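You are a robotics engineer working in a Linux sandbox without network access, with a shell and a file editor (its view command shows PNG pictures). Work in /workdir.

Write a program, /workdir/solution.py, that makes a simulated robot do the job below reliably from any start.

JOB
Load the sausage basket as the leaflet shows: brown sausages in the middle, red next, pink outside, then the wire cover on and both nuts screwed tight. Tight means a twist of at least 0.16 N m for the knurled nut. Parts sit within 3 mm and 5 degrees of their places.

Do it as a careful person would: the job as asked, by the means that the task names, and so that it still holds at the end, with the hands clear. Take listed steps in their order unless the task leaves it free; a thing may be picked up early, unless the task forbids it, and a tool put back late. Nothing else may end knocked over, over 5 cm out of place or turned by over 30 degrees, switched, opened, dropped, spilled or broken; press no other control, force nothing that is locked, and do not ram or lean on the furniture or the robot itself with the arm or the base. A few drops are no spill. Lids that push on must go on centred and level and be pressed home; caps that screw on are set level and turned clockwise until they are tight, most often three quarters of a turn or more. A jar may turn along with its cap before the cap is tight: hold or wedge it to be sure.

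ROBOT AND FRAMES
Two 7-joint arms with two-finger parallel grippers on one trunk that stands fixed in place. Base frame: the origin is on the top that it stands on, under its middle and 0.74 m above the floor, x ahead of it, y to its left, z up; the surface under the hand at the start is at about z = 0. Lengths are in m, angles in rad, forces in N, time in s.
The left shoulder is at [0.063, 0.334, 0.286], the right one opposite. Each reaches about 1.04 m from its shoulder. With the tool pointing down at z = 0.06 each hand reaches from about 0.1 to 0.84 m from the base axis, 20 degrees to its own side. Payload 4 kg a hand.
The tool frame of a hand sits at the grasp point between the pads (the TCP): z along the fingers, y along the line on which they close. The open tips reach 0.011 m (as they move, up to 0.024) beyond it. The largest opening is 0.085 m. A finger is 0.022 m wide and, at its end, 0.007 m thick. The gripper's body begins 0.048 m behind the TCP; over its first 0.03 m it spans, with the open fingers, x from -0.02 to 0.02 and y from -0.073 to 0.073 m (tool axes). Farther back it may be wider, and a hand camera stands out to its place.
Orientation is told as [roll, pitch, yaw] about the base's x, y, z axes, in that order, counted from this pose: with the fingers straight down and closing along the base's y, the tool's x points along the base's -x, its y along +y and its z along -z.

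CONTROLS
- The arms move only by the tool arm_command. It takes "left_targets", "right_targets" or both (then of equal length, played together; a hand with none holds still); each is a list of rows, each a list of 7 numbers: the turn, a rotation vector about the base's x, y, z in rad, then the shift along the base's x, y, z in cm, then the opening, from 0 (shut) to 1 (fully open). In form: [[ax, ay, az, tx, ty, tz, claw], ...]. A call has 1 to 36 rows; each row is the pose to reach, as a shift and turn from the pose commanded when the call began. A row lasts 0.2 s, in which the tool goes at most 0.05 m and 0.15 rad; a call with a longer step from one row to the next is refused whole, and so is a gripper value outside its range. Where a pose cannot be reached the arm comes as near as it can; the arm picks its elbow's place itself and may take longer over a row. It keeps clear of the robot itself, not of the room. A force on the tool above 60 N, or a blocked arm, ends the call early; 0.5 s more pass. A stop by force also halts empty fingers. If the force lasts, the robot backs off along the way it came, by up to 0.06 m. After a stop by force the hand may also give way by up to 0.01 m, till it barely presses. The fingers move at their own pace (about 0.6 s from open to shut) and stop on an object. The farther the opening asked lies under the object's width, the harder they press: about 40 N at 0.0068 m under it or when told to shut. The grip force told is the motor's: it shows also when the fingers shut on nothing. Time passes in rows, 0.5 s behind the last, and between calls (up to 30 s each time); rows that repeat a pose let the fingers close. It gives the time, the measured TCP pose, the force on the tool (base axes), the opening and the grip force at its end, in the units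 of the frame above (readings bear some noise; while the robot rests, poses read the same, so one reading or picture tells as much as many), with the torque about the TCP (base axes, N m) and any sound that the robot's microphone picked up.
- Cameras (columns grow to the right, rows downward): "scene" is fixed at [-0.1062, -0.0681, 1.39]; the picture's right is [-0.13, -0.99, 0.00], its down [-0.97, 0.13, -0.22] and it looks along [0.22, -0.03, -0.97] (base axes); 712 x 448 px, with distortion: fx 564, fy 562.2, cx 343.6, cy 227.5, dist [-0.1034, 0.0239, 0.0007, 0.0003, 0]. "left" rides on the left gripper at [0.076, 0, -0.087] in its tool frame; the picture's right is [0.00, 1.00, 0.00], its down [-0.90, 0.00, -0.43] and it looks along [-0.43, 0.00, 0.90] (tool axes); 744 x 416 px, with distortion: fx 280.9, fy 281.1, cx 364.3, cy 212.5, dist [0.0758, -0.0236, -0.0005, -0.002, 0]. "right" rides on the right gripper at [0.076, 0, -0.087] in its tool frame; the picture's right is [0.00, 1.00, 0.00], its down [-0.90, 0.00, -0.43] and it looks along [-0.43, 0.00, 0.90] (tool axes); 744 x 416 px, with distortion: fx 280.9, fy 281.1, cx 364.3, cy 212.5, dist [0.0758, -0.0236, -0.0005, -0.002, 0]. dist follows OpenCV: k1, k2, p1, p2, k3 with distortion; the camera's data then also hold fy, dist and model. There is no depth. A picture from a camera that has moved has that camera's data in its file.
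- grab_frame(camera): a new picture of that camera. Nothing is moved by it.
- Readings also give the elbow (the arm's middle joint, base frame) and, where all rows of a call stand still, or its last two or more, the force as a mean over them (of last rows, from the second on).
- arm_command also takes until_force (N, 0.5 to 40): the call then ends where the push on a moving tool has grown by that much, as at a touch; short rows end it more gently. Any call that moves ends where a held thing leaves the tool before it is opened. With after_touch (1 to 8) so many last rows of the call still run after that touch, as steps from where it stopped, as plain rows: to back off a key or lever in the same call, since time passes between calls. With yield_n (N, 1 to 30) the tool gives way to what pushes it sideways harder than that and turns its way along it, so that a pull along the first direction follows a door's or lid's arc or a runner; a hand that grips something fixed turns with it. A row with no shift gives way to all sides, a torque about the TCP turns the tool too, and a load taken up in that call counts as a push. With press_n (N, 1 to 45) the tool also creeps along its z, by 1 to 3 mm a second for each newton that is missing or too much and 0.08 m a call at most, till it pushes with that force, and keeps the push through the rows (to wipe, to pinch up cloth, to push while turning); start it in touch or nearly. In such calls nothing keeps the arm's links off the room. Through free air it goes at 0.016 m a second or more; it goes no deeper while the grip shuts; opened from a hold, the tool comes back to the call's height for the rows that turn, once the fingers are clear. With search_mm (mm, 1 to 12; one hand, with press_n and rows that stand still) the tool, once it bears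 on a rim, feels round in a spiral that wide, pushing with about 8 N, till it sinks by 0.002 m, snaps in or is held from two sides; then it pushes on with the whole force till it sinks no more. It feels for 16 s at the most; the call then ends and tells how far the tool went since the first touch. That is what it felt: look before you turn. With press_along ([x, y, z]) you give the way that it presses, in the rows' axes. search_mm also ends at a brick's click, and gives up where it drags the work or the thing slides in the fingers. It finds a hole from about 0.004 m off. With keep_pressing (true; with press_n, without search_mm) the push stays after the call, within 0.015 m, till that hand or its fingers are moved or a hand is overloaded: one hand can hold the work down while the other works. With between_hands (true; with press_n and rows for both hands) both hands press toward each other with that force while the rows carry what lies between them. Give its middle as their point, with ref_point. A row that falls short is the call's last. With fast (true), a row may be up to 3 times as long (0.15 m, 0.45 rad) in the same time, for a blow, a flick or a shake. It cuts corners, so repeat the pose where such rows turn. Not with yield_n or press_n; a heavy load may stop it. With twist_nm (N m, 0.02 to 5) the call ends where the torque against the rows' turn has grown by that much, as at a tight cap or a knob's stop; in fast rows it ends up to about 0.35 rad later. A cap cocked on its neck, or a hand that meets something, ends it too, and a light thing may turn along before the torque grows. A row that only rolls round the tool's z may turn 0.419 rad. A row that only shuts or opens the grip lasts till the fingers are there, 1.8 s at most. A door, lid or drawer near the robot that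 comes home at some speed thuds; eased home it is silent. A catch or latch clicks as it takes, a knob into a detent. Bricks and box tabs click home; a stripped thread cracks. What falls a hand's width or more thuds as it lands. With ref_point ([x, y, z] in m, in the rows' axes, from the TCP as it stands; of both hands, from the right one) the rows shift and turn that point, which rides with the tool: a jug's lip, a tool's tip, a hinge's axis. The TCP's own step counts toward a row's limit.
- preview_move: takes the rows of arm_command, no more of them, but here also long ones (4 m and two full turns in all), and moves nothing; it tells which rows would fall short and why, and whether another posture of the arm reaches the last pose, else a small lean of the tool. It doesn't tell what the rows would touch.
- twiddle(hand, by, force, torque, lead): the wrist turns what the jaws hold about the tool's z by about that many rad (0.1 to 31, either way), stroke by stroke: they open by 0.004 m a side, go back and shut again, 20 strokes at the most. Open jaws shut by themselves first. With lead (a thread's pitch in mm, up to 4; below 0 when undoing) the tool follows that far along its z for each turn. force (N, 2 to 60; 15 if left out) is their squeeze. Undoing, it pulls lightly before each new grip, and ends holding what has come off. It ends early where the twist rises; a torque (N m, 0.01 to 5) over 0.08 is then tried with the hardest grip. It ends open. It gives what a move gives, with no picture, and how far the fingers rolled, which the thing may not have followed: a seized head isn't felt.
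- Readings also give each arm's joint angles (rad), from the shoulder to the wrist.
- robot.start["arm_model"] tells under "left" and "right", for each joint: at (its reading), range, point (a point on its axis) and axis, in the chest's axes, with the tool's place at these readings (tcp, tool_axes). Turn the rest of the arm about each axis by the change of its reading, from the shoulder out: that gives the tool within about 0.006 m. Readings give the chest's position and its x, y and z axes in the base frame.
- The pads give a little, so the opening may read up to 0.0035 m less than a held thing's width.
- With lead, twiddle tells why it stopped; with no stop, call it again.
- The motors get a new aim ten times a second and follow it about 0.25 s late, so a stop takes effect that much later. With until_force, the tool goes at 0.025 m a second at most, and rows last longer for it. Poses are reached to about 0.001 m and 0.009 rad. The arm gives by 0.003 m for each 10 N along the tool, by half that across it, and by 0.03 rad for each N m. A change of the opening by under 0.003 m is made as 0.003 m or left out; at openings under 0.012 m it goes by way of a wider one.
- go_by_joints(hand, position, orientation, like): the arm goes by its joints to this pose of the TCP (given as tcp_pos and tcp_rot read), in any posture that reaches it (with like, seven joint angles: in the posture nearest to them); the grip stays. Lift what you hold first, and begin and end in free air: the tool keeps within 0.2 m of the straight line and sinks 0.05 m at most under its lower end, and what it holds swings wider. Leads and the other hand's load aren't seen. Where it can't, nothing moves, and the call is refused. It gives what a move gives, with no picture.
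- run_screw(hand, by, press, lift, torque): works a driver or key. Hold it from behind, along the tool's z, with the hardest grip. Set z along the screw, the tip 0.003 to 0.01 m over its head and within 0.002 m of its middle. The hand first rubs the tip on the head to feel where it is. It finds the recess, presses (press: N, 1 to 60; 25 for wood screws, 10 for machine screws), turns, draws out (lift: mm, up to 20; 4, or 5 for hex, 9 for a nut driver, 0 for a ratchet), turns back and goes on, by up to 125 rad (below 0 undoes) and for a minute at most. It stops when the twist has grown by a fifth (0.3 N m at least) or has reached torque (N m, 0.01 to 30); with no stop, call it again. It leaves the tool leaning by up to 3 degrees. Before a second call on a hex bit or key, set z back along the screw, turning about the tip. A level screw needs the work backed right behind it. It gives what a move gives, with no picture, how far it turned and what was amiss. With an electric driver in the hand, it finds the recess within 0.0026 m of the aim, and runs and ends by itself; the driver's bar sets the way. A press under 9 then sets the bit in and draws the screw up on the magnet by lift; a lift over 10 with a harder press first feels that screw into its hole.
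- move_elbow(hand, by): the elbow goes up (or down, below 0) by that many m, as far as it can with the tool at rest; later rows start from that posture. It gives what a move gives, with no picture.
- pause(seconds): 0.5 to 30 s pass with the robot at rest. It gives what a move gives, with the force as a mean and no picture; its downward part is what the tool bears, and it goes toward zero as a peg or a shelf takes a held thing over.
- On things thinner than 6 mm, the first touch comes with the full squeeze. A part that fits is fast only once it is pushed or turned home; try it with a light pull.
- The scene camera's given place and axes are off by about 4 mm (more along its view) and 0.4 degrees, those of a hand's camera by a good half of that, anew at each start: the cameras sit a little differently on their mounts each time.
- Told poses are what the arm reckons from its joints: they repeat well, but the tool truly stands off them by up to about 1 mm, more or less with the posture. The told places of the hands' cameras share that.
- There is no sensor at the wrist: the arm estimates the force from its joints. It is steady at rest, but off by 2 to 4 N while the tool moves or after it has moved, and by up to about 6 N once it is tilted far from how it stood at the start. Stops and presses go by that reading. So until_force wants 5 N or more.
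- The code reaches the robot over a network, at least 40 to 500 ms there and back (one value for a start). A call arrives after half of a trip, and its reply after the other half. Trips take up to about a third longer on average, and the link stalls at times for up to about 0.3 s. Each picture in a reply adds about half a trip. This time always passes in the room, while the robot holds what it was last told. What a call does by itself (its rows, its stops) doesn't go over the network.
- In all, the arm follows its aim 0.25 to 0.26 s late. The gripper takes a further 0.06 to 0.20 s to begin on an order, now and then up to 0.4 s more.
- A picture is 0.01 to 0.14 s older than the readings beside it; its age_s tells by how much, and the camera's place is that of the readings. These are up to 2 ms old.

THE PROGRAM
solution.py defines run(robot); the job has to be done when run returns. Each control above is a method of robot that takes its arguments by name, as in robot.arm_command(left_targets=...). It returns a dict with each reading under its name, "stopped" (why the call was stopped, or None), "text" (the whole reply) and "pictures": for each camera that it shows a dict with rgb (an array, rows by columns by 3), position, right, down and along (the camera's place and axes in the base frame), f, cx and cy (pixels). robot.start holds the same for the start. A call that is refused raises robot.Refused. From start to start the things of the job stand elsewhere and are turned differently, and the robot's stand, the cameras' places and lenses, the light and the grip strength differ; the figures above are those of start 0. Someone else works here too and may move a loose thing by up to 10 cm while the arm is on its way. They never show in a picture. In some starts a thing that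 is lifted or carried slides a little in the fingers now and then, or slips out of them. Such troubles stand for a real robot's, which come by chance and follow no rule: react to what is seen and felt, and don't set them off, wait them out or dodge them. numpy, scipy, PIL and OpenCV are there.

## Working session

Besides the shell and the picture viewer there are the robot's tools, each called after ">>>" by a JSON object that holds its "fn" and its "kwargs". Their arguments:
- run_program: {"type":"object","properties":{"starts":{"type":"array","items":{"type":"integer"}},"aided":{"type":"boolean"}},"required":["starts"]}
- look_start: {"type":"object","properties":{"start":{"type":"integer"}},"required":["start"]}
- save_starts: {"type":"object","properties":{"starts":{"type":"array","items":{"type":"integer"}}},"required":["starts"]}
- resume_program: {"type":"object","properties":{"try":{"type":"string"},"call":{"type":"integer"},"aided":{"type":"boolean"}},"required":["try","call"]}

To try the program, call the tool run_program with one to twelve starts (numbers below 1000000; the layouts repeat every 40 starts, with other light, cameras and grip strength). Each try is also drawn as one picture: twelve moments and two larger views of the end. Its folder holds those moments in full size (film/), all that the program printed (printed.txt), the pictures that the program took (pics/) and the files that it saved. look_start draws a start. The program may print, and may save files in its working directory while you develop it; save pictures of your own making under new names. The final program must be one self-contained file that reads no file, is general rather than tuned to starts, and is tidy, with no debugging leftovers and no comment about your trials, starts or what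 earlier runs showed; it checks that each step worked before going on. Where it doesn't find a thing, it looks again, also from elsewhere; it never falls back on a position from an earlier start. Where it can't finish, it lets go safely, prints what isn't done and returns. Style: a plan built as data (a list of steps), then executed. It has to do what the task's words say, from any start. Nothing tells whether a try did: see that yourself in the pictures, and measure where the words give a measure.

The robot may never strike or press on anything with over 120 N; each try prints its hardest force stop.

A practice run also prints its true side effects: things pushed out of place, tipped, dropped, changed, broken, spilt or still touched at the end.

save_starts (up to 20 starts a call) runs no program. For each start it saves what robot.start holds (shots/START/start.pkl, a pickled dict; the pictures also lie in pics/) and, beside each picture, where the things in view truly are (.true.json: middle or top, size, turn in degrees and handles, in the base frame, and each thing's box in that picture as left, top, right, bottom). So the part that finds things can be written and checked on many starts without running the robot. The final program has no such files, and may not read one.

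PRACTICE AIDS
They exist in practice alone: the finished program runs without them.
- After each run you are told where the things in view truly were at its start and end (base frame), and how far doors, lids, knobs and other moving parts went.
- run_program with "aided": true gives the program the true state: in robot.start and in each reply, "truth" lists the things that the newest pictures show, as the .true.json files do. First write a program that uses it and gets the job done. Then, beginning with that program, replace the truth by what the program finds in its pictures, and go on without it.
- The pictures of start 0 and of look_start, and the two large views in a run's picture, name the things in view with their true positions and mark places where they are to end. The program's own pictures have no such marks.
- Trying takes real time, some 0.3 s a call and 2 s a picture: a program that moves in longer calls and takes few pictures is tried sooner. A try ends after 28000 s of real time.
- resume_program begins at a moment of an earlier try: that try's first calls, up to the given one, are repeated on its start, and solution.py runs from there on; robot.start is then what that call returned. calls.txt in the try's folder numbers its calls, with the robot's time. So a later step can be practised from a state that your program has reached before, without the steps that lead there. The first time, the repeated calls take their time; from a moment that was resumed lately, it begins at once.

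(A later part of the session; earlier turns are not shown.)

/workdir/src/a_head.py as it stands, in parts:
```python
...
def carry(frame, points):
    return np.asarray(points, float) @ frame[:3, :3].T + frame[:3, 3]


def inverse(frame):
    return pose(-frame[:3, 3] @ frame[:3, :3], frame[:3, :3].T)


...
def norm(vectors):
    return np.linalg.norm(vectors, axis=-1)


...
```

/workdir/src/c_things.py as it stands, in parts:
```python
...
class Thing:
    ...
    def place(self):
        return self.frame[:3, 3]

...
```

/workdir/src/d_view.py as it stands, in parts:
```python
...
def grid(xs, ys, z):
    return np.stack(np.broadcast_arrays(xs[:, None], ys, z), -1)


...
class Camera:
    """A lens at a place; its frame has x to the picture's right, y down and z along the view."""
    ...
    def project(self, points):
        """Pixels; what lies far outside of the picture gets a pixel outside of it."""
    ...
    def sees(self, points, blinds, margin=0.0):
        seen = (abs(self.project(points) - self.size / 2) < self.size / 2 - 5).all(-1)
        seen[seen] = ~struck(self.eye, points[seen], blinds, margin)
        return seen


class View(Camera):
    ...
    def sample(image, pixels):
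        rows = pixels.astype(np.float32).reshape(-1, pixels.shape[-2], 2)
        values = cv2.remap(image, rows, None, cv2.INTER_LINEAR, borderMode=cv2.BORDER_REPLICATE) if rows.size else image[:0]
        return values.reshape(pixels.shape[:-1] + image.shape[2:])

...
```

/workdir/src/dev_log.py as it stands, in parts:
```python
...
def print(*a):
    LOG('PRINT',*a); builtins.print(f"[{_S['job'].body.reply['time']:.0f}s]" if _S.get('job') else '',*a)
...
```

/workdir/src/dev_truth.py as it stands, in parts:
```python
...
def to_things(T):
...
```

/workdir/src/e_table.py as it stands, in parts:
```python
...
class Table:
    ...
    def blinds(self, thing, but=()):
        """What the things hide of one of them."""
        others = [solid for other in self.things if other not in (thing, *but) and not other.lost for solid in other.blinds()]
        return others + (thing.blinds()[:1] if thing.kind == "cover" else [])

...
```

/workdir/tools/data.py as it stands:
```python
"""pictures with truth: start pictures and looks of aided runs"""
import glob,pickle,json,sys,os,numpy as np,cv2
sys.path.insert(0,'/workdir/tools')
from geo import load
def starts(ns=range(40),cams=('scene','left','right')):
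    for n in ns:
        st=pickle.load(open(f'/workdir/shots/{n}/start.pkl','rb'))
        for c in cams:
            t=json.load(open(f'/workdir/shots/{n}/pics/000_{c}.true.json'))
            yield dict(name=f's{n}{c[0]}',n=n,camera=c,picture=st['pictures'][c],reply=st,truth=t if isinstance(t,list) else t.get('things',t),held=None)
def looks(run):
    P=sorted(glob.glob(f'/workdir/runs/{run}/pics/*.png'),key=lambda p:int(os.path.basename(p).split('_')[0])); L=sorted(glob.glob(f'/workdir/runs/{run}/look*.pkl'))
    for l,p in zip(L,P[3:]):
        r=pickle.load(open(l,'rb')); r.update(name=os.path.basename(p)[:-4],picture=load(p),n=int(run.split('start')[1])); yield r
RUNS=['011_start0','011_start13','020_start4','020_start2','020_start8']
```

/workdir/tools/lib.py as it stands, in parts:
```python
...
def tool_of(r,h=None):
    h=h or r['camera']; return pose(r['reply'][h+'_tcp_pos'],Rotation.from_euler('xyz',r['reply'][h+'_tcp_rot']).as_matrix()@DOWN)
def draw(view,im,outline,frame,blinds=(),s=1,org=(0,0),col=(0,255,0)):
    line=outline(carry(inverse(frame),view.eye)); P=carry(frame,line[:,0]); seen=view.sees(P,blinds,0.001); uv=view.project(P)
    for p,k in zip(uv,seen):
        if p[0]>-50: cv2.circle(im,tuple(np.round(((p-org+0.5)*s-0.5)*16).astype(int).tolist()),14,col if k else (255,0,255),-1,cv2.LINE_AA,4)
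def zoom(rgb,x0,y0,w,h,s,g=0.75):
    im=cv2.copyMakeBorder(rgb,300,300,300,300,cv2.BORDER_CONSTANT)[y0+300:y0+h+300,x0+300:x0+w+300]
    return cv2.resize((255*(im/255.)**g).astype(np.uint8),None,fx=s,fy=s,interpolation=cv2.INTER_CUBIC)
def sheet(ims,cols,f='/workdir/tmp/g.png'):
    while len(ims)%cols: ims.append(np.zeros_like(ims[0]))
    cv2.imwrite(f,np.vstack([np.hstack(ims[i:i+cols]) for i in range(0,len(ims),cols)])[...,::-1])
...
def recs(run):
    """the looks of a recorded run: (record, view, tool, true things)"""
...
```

View /workdir/runs/026_start4/film.png

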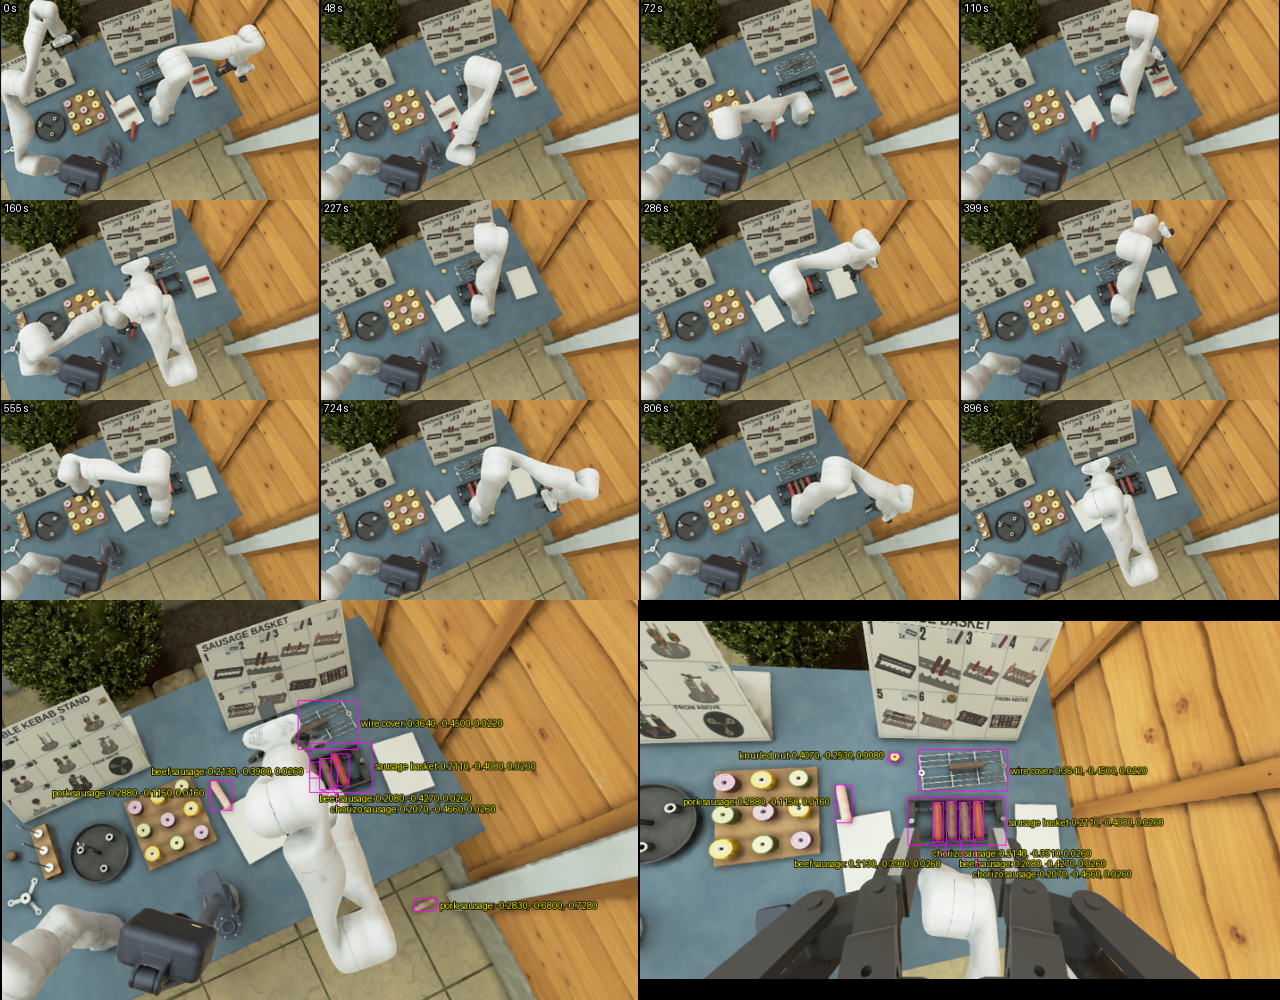

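```bash
cd /workdir && export OMP_NUM_THREADS=1 && cat > tmp/t2.py <<'E'
exec(open('/workdir/tools/lib.py').read())
for r in recs('026_start4'):
    P=[t for t in r['truth'] if t['name']=='pork sausage' and t['centre'][1]<-0.5]
    if r['i']<27: print(r['i'],r['camera'],r['reply']['time'],[(t['centre'],t['yaw']) for t in P])
E
python tmp/t2.py; grep -v "held a" runs/026_start4/log.txt | cut -c1-170 | sed -n '8,40p'
```

```text
1 left 17.7 [([0.07, -0.662, 0.02], 6.0)]
2 right 33.6 [([0.07, -0.662, 0.02], 6.0)]
3 right 48.4 [([0.07, -0.662, 0.02], 6.0)]
4 right 57.2 [([0.07, -0.662, 0.02], 6.0)]
5 right 64.9 [([0.07, -0.662, 0.02], 6.0)]
6 right 67.2 [([0.07, -0.662, 0.02], 6.0)]
7 right 82.7 [([0.07, -0.662, 0.02], 6.0)]
8 right 85.2 [([0.07, -0.662, 0.02], 6.0)]
9 right 99.6 [([0.07, -0.662, 0.02], 6.0)]
10 right 105.9 [([0.07, -0.662, 0.02], 6.0)]
11 right 108.2 [([0.07, -0.662, 0.02], 6.0)]
12 right 123.5 [([-0.283, -0.68, -0.728], -2.0)]
13 right 126.8 [([-0.283, -0.68, -0.728], -2.0)]
14 right 138.5 [([-0.283, -0.68, -0.728], -2.0)]
15 left 159.8 [([-0.283, -0.68, -0.728], -2.0)]
16 left 162.9 [([-0.283, -0.68, -0.728], -2.0)]
17 left 177.4 [([-0.283, -0.68, -0.728], -2.0)]
18 left 180.2 [([-0.283, -0.68, -0.728], -2.0)]
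19 right 199.8 [([-0.283, -0.68, -0.728], -2.0)]
20 right 209.3 [([-0.283, -0.68, -0.728], -2.0)]
21 right 212.4 [([-0.283, -0.68, -0.728], -2.0)]
22 right 227.1 [([-0.283, -0.68, -0.728], -2.0)]
23 right 230.0 [([-0.283, -0.68, -0.728], -2.0)]
24 right 245.1 [([-0.283, -0.68, -0.728], -2.0)]
25 right 251.3 [([-0.283, -0.68, -0.728], -2.0)]
26 right 260.8 [([-0.283, -0.68, -0.728], -2.0)]
  look5 r t65 z0.13 miss[] ba(0.9,-1.4,-1.0,0.4°) br(-0.4,0.8,-0.5,0.6°)
  look6 r t67 z0.06 miss[] ba(0.5,-0.8,-0.8,0.2°) br(-0.4,1.1,-0.2,0.7°)
  lower short -0.5
take right brown open 0.022 F 7.4 cost 0.2 pitch 0.56
  look7 r t83 z0.13 miss[] ba(0.1,-0.4,-0.6,0.5°) br*(0.6,-0.7,0.6,0.5°)
  look8 r t85 z0.07 miss[] ba(0.7,-0.2,-0.4,0.4°) br*(1.1,0.1,-0.0,0.4°)
   stop arm_command stopped in row 8 (right hand): the force on the tool changed by as muc
  lower short 1.9
withdraw []
  look9 r t100 z0.23 miss[] ba(1.2,-0.4,-1.0,0.5°) co(1.1,1.0,-0.4,0.4°)
inspect br[-18.6   0.9  27.2]P
  look10 r t106 z0.13 miss[] ba(-0.5,0.5,-1.0,0.5°) br(1.2,-0.3,-0.3,-0.2°) co(0.7,0.4,-0.5,0.4°)
  look11 r t108 z0.06 miss[] br(0.8,-0.1,0.1,-0.4°) re(1.0,-1.2,-0.6,-0.2°)
  lower short 1.7
take right brown open 0.022 F 7.8 cost 0.9 pitch 0.43
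  LOSE pink [  70.5 -662.9   19.8]
  look12 r t124 z0.14 miss['pink'] ba(0.7,-0.3,-0.8,0.4°) br*(0.4,0.2,0.1,0.5°)
  look13 r t127 z0.07 miss['pink'] ba(1.2,-0.5,-0.5,0.4°) br*(0.2,-0.5,-0.4,0.4°)
   stop arm_command stopped in row 8 (right hand): the force on the tool changed by as muc
  lower short 1.9
withdraw []
  look14 r t138 z0.21 miss['pink'] ba(0.4,0.5,-0.7,0.4°) co(1.0,1.4,-0.1,0.2°)
inspect br[18.9 -1.6 26.8]P br[-18.4   0.2  27.2]P
  look15 l t160 z0.14 miss['pink'] re(-1.5,0.2,0.3,-1.3°)
  look16 l t163 z0.06 miss['pink'] re(-1.5,0.4,0.2,-1.3°)
  lower short -0.4
take left red open 0.0234 F 16.9 cost 0.4 pitch -0.15
  look17 l t177 z0.14 miss['pink'] ba(-1.8,-1.1,-0.7,0.2°) re*(-0.4,-0.1,-0.2,-0.5°)
  look18 l t180 z0.07 miss['pink'] ba(-1.6,-1.3,-0.7,0.2°) re*(0.4,-0.4,-0.9,0.1°)
  lower short 2.7
withdraw []
  look19 r t200 z0.24 miss['pink'] ba(2.1,-0.9,-0.9,0.5°)
inspect br[18.5 -1.7 26.9]P br[-17.9   0.1  27.2]P re[57.3  0.7 26.8]P
```

```bash
cd /workdir && export OMP_NUM_THREADS=1 && cat > tmp/t2.py <<'E'
exec(open('/workdir/tools/lib.py').read())
for r in recs('026_start4'):
    if r['i'] in(10,11,12,14,21,22): print(r['i'],[(t['name'][:5],t['centre'],t['yaw']) for t in r['truth'] if t['centre'][1]<-0.6])
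ims=[]; rows=[]
for run in('026_start0','026_start23','026_start4'):
  for r in recs(run):
    if r['i']>45 and run!='026_start0': break
    v=None; things=to_things(r['truth'])[0]
    for t in things:
        d=norm(t.place-Camera(r['picture']).eye)
        if t.kind in('pink','brown') and 0.24<d<0.62 and 0<t.place[2]<0.022:
            v=v or r['view'](); spots = carry(t.frame, grid(np.linspace(-0.04, 0.04, 15), np.array([-0.005, 0, 0.005]), 0.0).reshape(-1, 3)); spots=spots[v.sees(spots,r['bl']+[s for u in things if u is not t for s in u.blinds()])]
            if len(spots)<15: continue
            c=np.median(v.sample(v.tones,v.project(spots)),0); rows.append((t.kind,d,*c))
            if t.kind=='pink' and c[2]-1.5*c[0]<0.0 or t.kind=='brown' and c[2]-1.5*c[0]>-0.2:
                p=v.project(t.place[None])[0].astype(int); w=70; org=p-(w,w); im=cv2.resize(zoom(r['picture']['rgb'],*org,2*w,2*w,1,1),(220,220)); cv2.putText(im,f"{r['name'][4:]} {t.kind} {d:.2f}",(2,14),0,0.45,(255,0,0),1); cv2.putText(im,f"{c}",(2,34),0,0.45,(255,0,0),1); ims.append(im)
for k in('pink','brown'):
    C=np.array([x[2:] for x in rows if x[0]==k]); q=[0,2,50,98,100]; print(k,len(C),'red',np.percentile(C[:,0],q),'light',np.percentile(C[:,2],q),'l-1.5r',np.percentile(C[:,2]-1.5*C[:,0],q))
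for r in recs('026_start0'):
    if r['i'] in(55,61,62):
        v=r['view'](); T=tool_of(r); t=min([t for t in to_things(r['truth'])[0] if t.kind=='nut'],key=lambda t:norm(t.place-T[:3,3])); print(t.tilt,carry(inverse(T),t.place)*1000)
        p=v.project(t.place[None])[0].astype(int); w=55; org=p-(w,w); im=zoom(r['picture']['rgb'],*org,2*w,2*w,2); draw(v,im,nut_outline,t.frame,r['bl'],2,org); ims.insert(0,im)
print(len(ims)); sheet(ims[:18],6)
E
python tmp/t2.py; grep -B1 -E "look(55|61|62) " runs/026_start0/log.txt | grep held
```

```text
10 [('beef ', [0.217, -0.656, 0.02], -1.0), ('chori', [0.157, -0.649, 0.02], -6.0), ('pork ', [0.07, -0.662, 0.02], 6.0), ('meat ', [0.157, -0.649, 0.004], -96.0)]
11 [('beef ', [0.217, -0.656, 0.02], -1.0), ('chori', [0.157, -0.649, 0.02], -6.0), ('pork ', [0.07, -0.662, 0.02], 6.0), ('meat ', [0.157, -0.649, 0.004], -96.0)]
12 [('chori', [0.154, -0.65, 0.02], -7.0), ('pork ', [-0.283, -0.68, -0.728], -2.0), ('meat ', [0.151, -0.65, 0.004], -97.0)]
14 [('chori', [0.154, -0.65, 0.02], -7.0), ('pork ', [-0.283, -0.68, -0.728], -2.0), ('meat ', [0.151, -0.65, 0.004], -97.0)]
21 [('chori', [0.154, -0.65, 0.02], -7.0), ('pork ', [-0.283, -0.68, -0.728], -2.0), ('meat ', [0.151, -0.65, 0.004], -97.0)]
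22 [('pork ', [-0.283, -0.68, -0.728], -2.0), ('meat ', [0.144, -0.65, 0.004], -97.0)]
pink 58 red [0.03 0.04 0.13 0.21 0.24] light [-0.44 -0.04  0.43  0.54  0.55] l-1.5r [-0.64 -0.21  0.23  0.42  0.42]
brown 26 red [0.18 0.19 0.25 0.37 0.37] light [-0.43 -0.33 -0.02  0.14  0.15] l-1.5r [-0.96 -0.87 -0.38 -0.16 -0.14]
0 [-0.51  0.08 20.  ]
0 [-0.86  0.34 20.63]
0 [-0.9   0.15 19.68]
15
  held a 0.82 s 1.0 [-0.1  0.   0. ] -0.0
  held a 0.82 s 1.0 [-0.8  0.   3.8] -0.0
  held a 0.8 s 1.0 [-0.1 -0.1  0.2] -0.0
```

View /workdir/tmp/g.png

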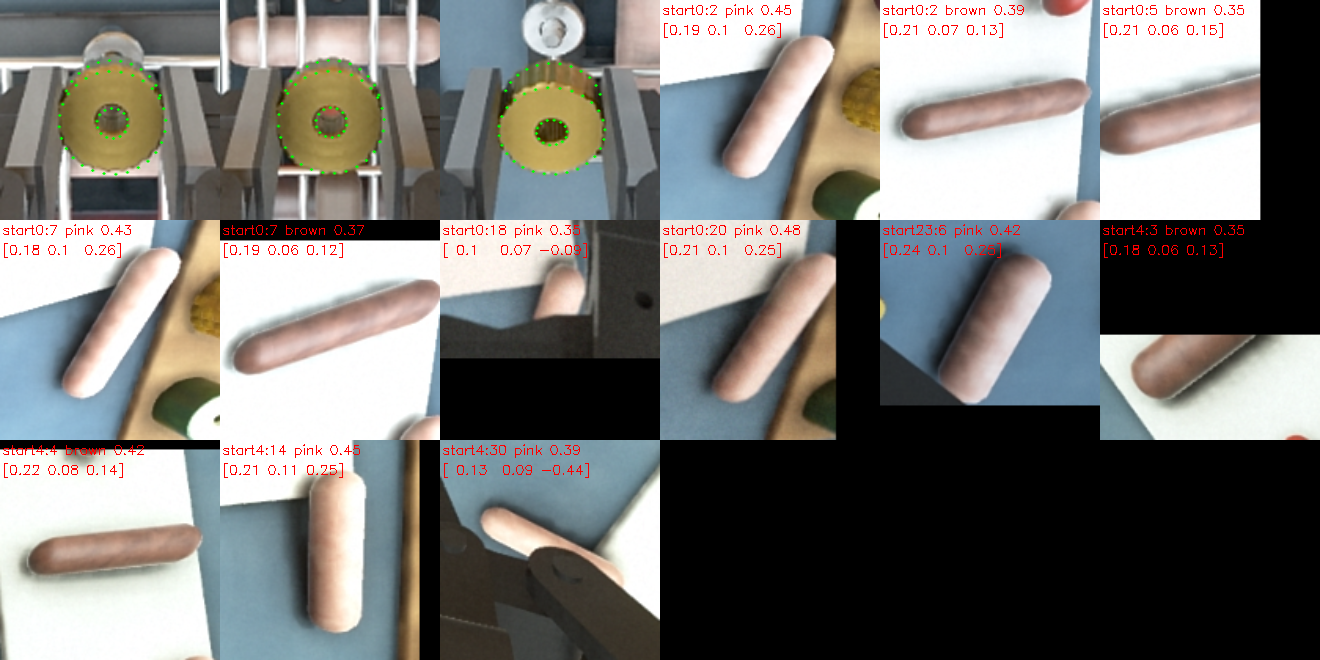

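```bash
cd /workdir; ls; ls src tools; wc -l src/*.py; cat build.sh b.sh
```

```text
b.sh
build.sh
pics
runs
shots
solution.py
src
start0
tmp
tools
src:
a_head.py
b_arm.py
c_things.py
d_view.py
dev_log.py
dev_table.py
dev_truth.py
e_table.py
exp3.py
exp4.py
exp5.py
exp6.py
f_body.py
g_job.py
kin0.py
old

tools:
col.py
data.py
fence.py
geo.py
grid.py
lib.py
mock.py
mont.py
plan.py
reach.py
tab.py
truthworld.py
  101 src/a_head.py
  176 src/b_arm.py
  171 src/c_things.py
  254 src/d_view.py
   65 src/dev_log.py
   43 src/dev_table.py
   13 src/dev_truth.py
  272 src/e_table.py
   20 src/exp3.py
   22 src/exp4.py
   20 src/exp5.py
   18 src/exp6.py
   85 src/f_body.py
  471 src/g_job.py
   37 src/kin0.py
 1768 total
#!/bin/bash
cd /workdir/src; for f in "$@"; do cat $f.py; done > ../solution.py
#!/bin/bash
cd /workdir; ./build.sh a_head b_arm c_things d_view e_table f_body g_job dev_truth dev_log && python -c "import solution"
```

```bash
cd /workdir; cat src/a_head.py src/b_arm.py
```

```text
"""Load the sausage basket: brown, red and pink sausages, then the wire cover, then both nuts.

Lengths are in m and angles in rad. A pose is a 4 x 4 matrix in the base frame.
"""
import itertools
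from dataclasses import dataclass

import cv2
import numpy as np
from scipy import ndimage
from scipy.spatial.transform import Rotation

HANDS = ("left", "right")
X, Y, Z = np.eye(3)
DOWN = np.diag([-1.0, 1.0, -1.0])
FULL_OPENING = 0.085

# The parts, in their own frames: x along their length, z up.
SAUSAGE_RADIUS, SAUSAGE_HALF = 0.0115, 0.0414
NUT_HEIGHT, NUT_LEAD = 0.016, 0.001
STUD_X, STUD_SHOULDER = 0.127, 0.0395
BOARD, SLOT_Z, HANDLE_Z = 0.008, 0.026, 0.035
STARTED_NUT_Z, TIGHT_NUT_Z = 0.057, 0.0515
SAUSAGES = ("brown", "red", "pink")


class Trouble(Exception):
    """A step did not work this time."""


# ---------------------------------------------------------------- geometry

def turn(axis, angle):
    """Rotation matrices about the coordinate axis 0, 1 or 2."""
    i, j = (axis + 1) % 3, (axis + 2) % 3
    m = np.zeros(np.shape(angle) + (3, 3))
    m[..., axis, axis] = 1
    m[..., i, i] = m[..., j, j] = np.cos(angle)
    m[..., j, i] = np.sin(angle)
    m[..., i, j] = -m[..., j, i]
    return m


def pose(position=(0, 0, 0), axes=np.eye(3)):
    m = np.eye(4)
    m[:3, :3], m[:3, 3] = axes, position
    return m


def flat(x, y, z, yaw):
    return pose((x, y, z), turn(2, yaw))


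def shifted(frame, by):
    return pose(frame[:3, 3] + by, frame[:3, :3])


def carry(frame, points):
    return np.asarray(points, float) @ frame[:3, :3].T + frame[:3, 3]


def inverse(frame):
    return pose(-frame[:3, 3] @ frame[:3, :3], frame[:3, :3].T)


def heading(frame):
    return np.arctan2(frame[1, 0], frame[0, 0])


def wrap(angle, period=2 * np.pi):
    return (angle + period / 2) % period - period / 2


def norm(vectors):
    return np.linalg.norm(vectors, axis=-1)


def unit(vectors):
    return vectors / (norm(vectors)[..., None] + 1e-12)


def box(frame, low, high, radius=0.0):
    """A solid: the box between two corners in a frame, swollen by a radius."""
    low, high = np.array(low, float), np.array(high, float)
    return carry(frame, (low + high) / 2), frame[:3, :3], (high - low) / 2, radius


def rod(start, end, radius):
    along = np.subtract(end, start)
    axes = np.linalg.svd(along[None])[2].T
    return np.add(start, end) / 2, axes, X * norm(along) / 2, radius


def distance(points, solids):
    """From each point to the nearest of the solids; below zero inside one."""
    nearest = np.ones(points.shape[:-1])
    for centre, axes, half, radius in solids:
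        over = np.abs((points - centre) @ axes) - half
        nearest = np.minimum(nearest, norm(np.maximum(over, 0)) + np.minimum(over.max(-1), 0) - radius)
    return nearest


# ---------------------------------------------------------------- the robot's shape

def finger_reach(opening):
    """How far the finger tips stand out beyond the TCP."""
    return np.sqrt(0.057 ** 2 - (opening / 2 - 0.0063) ** 2) - 0.033


def hand_balls(opening):
    """The hand as balls (x, y, z, radius) in the tool frame."""
    tip, half = finger_reach(opening), opening / 2
    balls = [(0, 0, -0.072, 0.03), (0, 0, -0.11, 0.042), (0, 0, -0.16, 0.048), (0, 0, -0.21, 0.05),
             (0.08, 0, -0.095, 0.03), (0.05, 0.025, -0.165, 0.028), (0.05, -0.025, -0.165, 0.028)]
    for side in (1, -1):
        balls += [(0, side * (0.034 + 0.4 * half), -0.066, 0.024), (0, side * (half + 0.014), tip - 0.057, 0.018),
                  (0, side * (half + 0.008), tip - 0.036, 0.012)]
        balls += [(x, side * (half + 0.0035), tip - z, 0.004) for x in (-0.007, 0.007) for z in (0.004, 0.016)]
    return np.array(balls)


class Arm:
    """Kinematics of one arm; all methods take many postures at once."""
    UPPER, FORE, HAND = 0.4208, 0.3143, 0.3095
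    LOW = np.array([-3.054, -2.199, -3.054, 0.035, -3.054, -2.042, -3.054])
    HIGH = np.array([3.054, 2.199, 3.054, 2.531, 3.054, 2.042, 3.054])
    RADII = np.array([0.05, 0.055, 0.07, 0.05, 0.045, 0.045, 0.062, 0.048])

    def __init__(self, hand):
        side = 1 if hand == "left" else -1
        self.shoulder = np.array([0.06, 0.33 * side, 0.2859])
        self.offsets = 0.0117 * side, -0.0128 * side
        self.signs = np.array([-side, 1, side, 1, side, 1, side])
        self.column = rod(self.shoulder * (1, 1, 0), self.shoulder, 0.05)

    def forward(self, joints):
        """Shoulder, elbow, wrist, TCP and the tool's axes."""
        t = np.moveaxis(joints * self.signs, -1, 0)
        first = turn(2, t[0]) @ turn(1, t[1])
        upper = first @ turn(2, t[2])
        fore = upper @ turn(1, t[3])
        tool = fore @ turn(2, t[4]) @ turn(1, t[5]) @ turn(2, t[6] + np.pi)
        shoulder = self.shoulder + self.offsets[0] * first[..., 1]
        elbow = shoulder + self.UPPER * upper[..., 2] + self.offsets[1] * upper[..., 1]
        wrist = elbow + self.FORE * fore[..., 2]
        return shoulder, elbow, wrist, wrist + self.HAND * tool[..., 2], tool

    def tool(self, joints):
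        return pose(*self.forward(joints)[3:])

    def stretch(self, tool):
        """From the shoulder to the wrist."""
        return carry(tool, -self.HAND * Z) - self.shoulder

    def solve(self, tool):
        """The postures that reach a pose, finely spaced along the first joint."""
        reach, side = self.stretch(tool), self.offsets[1]
        t0 = np.arctan2(reach[1], reach[0]) + np.linspace(-1.6, 1.6, 129)
        u = reach @ turn(2, t0) - self.offsets[0] * Y
        bend = (norm(u) ** 2 - side ** 2 - self.UPPER ** 2 - self.FORE ** 2) / (2 * self.UPPER * self.FORE)
        t3 = np.arccos(np.clip(bend, -1, 1))
        out, up = self.FORE * np.sin(t3), self.UPPER + self.FORE * bend
        swivel = u[:, 1] / np.hypot(out, side)
        real = (abs(bend) < 1) & (abs(swivel) < 1)
        t2 = np.arcsin(np.clip(swivel, -1, 1)) - np.arctan2(side, out)
        t1 = np.arctan2(u[:, 0], u[:, 2]) - np.arctan2(out * np.cos(t2) - side * np.sin(t2), up)
        m = np.swapaxes(turn(2, t0) @ turn(1, t1) @ turn(2, t2) @ turn(1, t3), 1, 2) @ tool[:3, :3]
        t4, t5 = np.arctan2(m[:, 1, 2], m[:, 0, 2]), np.arccos(np.clip(m[:, 2, 2], -1, 1))
        t6 = np.arctan2(m[:, 2, 1], -m[:, 2, 0]) - np.pi
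        joints = wrap(np.stack([t0, t1, t2, t3, t4, t5, t6], 1)[real]) * self.signs
        return joints[self.slack(joints) > 0.1]

    def slack(self, joints):
        return np.minimum(joints - self.LOW, self.HIGH - joints).min(-1)

    def balls(self, joints):
        """The middles of balls of RADII along the links, then the TCP and the tool's axes."""
        shoulder, elbow, wrist, tcp, axes = self.forward(joints)
        points = [shoulder + (elbow - shoulder) * f for f in (0.5, 0.75, 1)]
        points += [elbow + (wrist - elbow) * f for f in (0.25, 0.5, 0.75, 1)] + [wrist + 0.055 * axes[..., 2]]
        return np.stack(points, -2), tcp, axes

    def solids(self, joints):
        shoulder, elbow, wrist, tcp, axes = self.forward(joints)
        tool = pose(tcp, axes)
        return [rod(shoulder, elbow, 0.065), rod(elbow, wrist, 0.06), rod(wrist, carry(tool, -0.1 * Z), 0.05),
                box(tool, (0, -0.045, -0.17), (0.07, 0.045, -0.07), 0.03),
                box(tool, (0, -0.045, -0.07), (0, 0.045, 0.005), 0.022)]


ARMS = {hand: Arm(hand) for hand in HANDS}
TRUNK = [arm.column for arm in ARMS.values()] + [
    rod((0, 0, 0), (0, 0, 0.07), 0.052), rod((0.01, 0, 0.09), (-0.05, 0, 0.12), 0.04),
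    rod((0, 0, 0.09), (-0.2, 0, 0.75), 0.035), rod((-0.15, 0.03, 0.83), (-0.15, -0.03, 0.83), 0.11)]


def rest_postures(edge):
    """The arms fold back out of the way; with the fence close by, the right one stays in front and goes high."""
    right = [-0.3, -0.8, -0.25, 1.45, 0, 1.85, 0] if edge < -0.405 else [0.6, 0.25, 0.25, 0.8, 0, 1.75, 0]
    return {"left": np.array([-0.5, -0.35, 0, 1.45, 0, 1.7, 0]), "right": np.array(right)}


class Space:
    """The room that one arm has, given the tall things, the other arm and what the hand holds."""
    TRAVEL_HEIGHT = 0.085

    def __init__(self, hand, tall, other_joints, opening, load=()):
        self.arm, other = ARMS[hand], other_hand(hand)
        self.solids = tall + TRUNK + [(*solid[:3], solid[3] + 0.015) for solid in ARMS[other].solids(other_joints)]
        self.opening, self.balls = opening, np.vstack([hand_balls(opening), *load])

    def hand_gap(self, tool, small=()):
        points = carry(tool, self.balls[:, :3])
        return (np.minimum(distance(points, self.solids + list(small)), points[:, 2]) - self.balls[:, 3]).min()

    def link_gap(self, joints):
        points, tcp, axes = self.arm.balls(joints)
        gap = np.minimum(distance(points, self.solids), points[..., 2] - self.TRAVEL_HEIGHT) - Arm.RADII
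        camera = tcp + axes @ (0.06, 0, -0.12)
        return np.minimum(gap.min(-1), norm(points[..., :3, :] - camera[..., None, :]).min(-1) - 0.13)

    def travel_gap(self, joints):
        """Clearance on the way, where the hand stays above the things on the table."""
        tcp, axes = self.arm.forward(joints)[3:]
        points = tcp[..., None, :] + self.balls[:, :3] @ np.swapaxes(axes, -1, -2)
        gap = np.minimum(distance(points, self.solids), points[..., 2] - self.TRAVEL_HEIGHT) - self.balls[:, 3]
        return np.minimum(gap.min(-1), self.link_gap(joints))

    def posture(self, tools, leap=0.7):
        """The easiest posture for the first pose from which the others follow: (strain, joints) or None."""
        if not all(0.25 < norm(self.arm.stretch(tool)) < 0.72 for tool in tools):
            return None
        for count, tool in enumerate(tools):
            joints = self.arm.solve(tool)
            gap = self.link_gap(joints)
            joints, gap = joints[gap > 0.012], gap[gap > 0.012]
            if not len(joints):
                return None
            strain = (20 * np.maximum(0.07 - gap, 0) + 2 * np.maximum(0.4 - self.arm.slack(joints), 0)
                      + 2 * np.maximum(0.7 - joints[:, 3], 0) + 2 * np.maximum(0.5 - abs(joints[:, 5]), 0)
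                      + 0.3 * joints[:, 2] ** 2 + 2 * np.maximum(-0.6 - joints[:, 1], 0))
            if count == 0:
                first, last, worst = joints, joints, strain
                continue
            steps = abs(last[:, None] - joints).max(-1)
            nearest = norm(last[:, None] - joints).argmin(1)
            worst = np.maximum(worst, strain[nearest]) + 99 * (steps[np.arange(len(last)), nearest] > leap)
            last = joints[nearest]
        return (worst.min(), first[worst.argmin()]) if worst.min() < 99 else None

    def route(self, start, goal, random):
        """Postures from start to goal with clear straight joint moves between them."""
        ends = self.travel_gap(np.array([start, goal]))

        def clear(a, b):
            way = np.linspace(a, b, int(abs(b - a).max() / 0.03) + 2)
            least = np.minimum(ends[0] - 0.002 + 0.03 * norm(way - start), ends[1] - 0.002 + 0.03 * norm(way - goal))
            return bool((self.travel_gap(way) > np.minimum(least, 0.02)).all())

        if clear(start, goal):
            return [goal]
        for spread in (0.15, 0.3, 0.5, 0.8):
            vias = start + (goal - start) * random.random((400, 1)) + random.normal(0, spread, (400, 7))
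            vias = vias[(self.arm.slack(vias) > 0.1) & (self.travel_gap(vias) > 0.035)]
            outs = [via for via in vias[np.argsort(norm(vias - start))][:40] if clear(start, via)]
            ins = [via for via in vias[np.argsort(norm(vias - goal))][:40] if clear(via, goal)]
            pairs = sorted(itertools.product(outs, ins),
                           key=lambda p: norm(p[0] - start) + norm(p[1] - p[0]) + norm(goal - p[1]))
            for out, into in pairs[:60]:
                if clear(out, into):
                    return [into, goal] if clear(start, into) else [out, goal] if clear(out, goal) else [out, into, goal]
        raise Trouble("no clear way for the arm")


def other_hand(hand):
    return HANDS[1 - HANDS.index(hand)]
```

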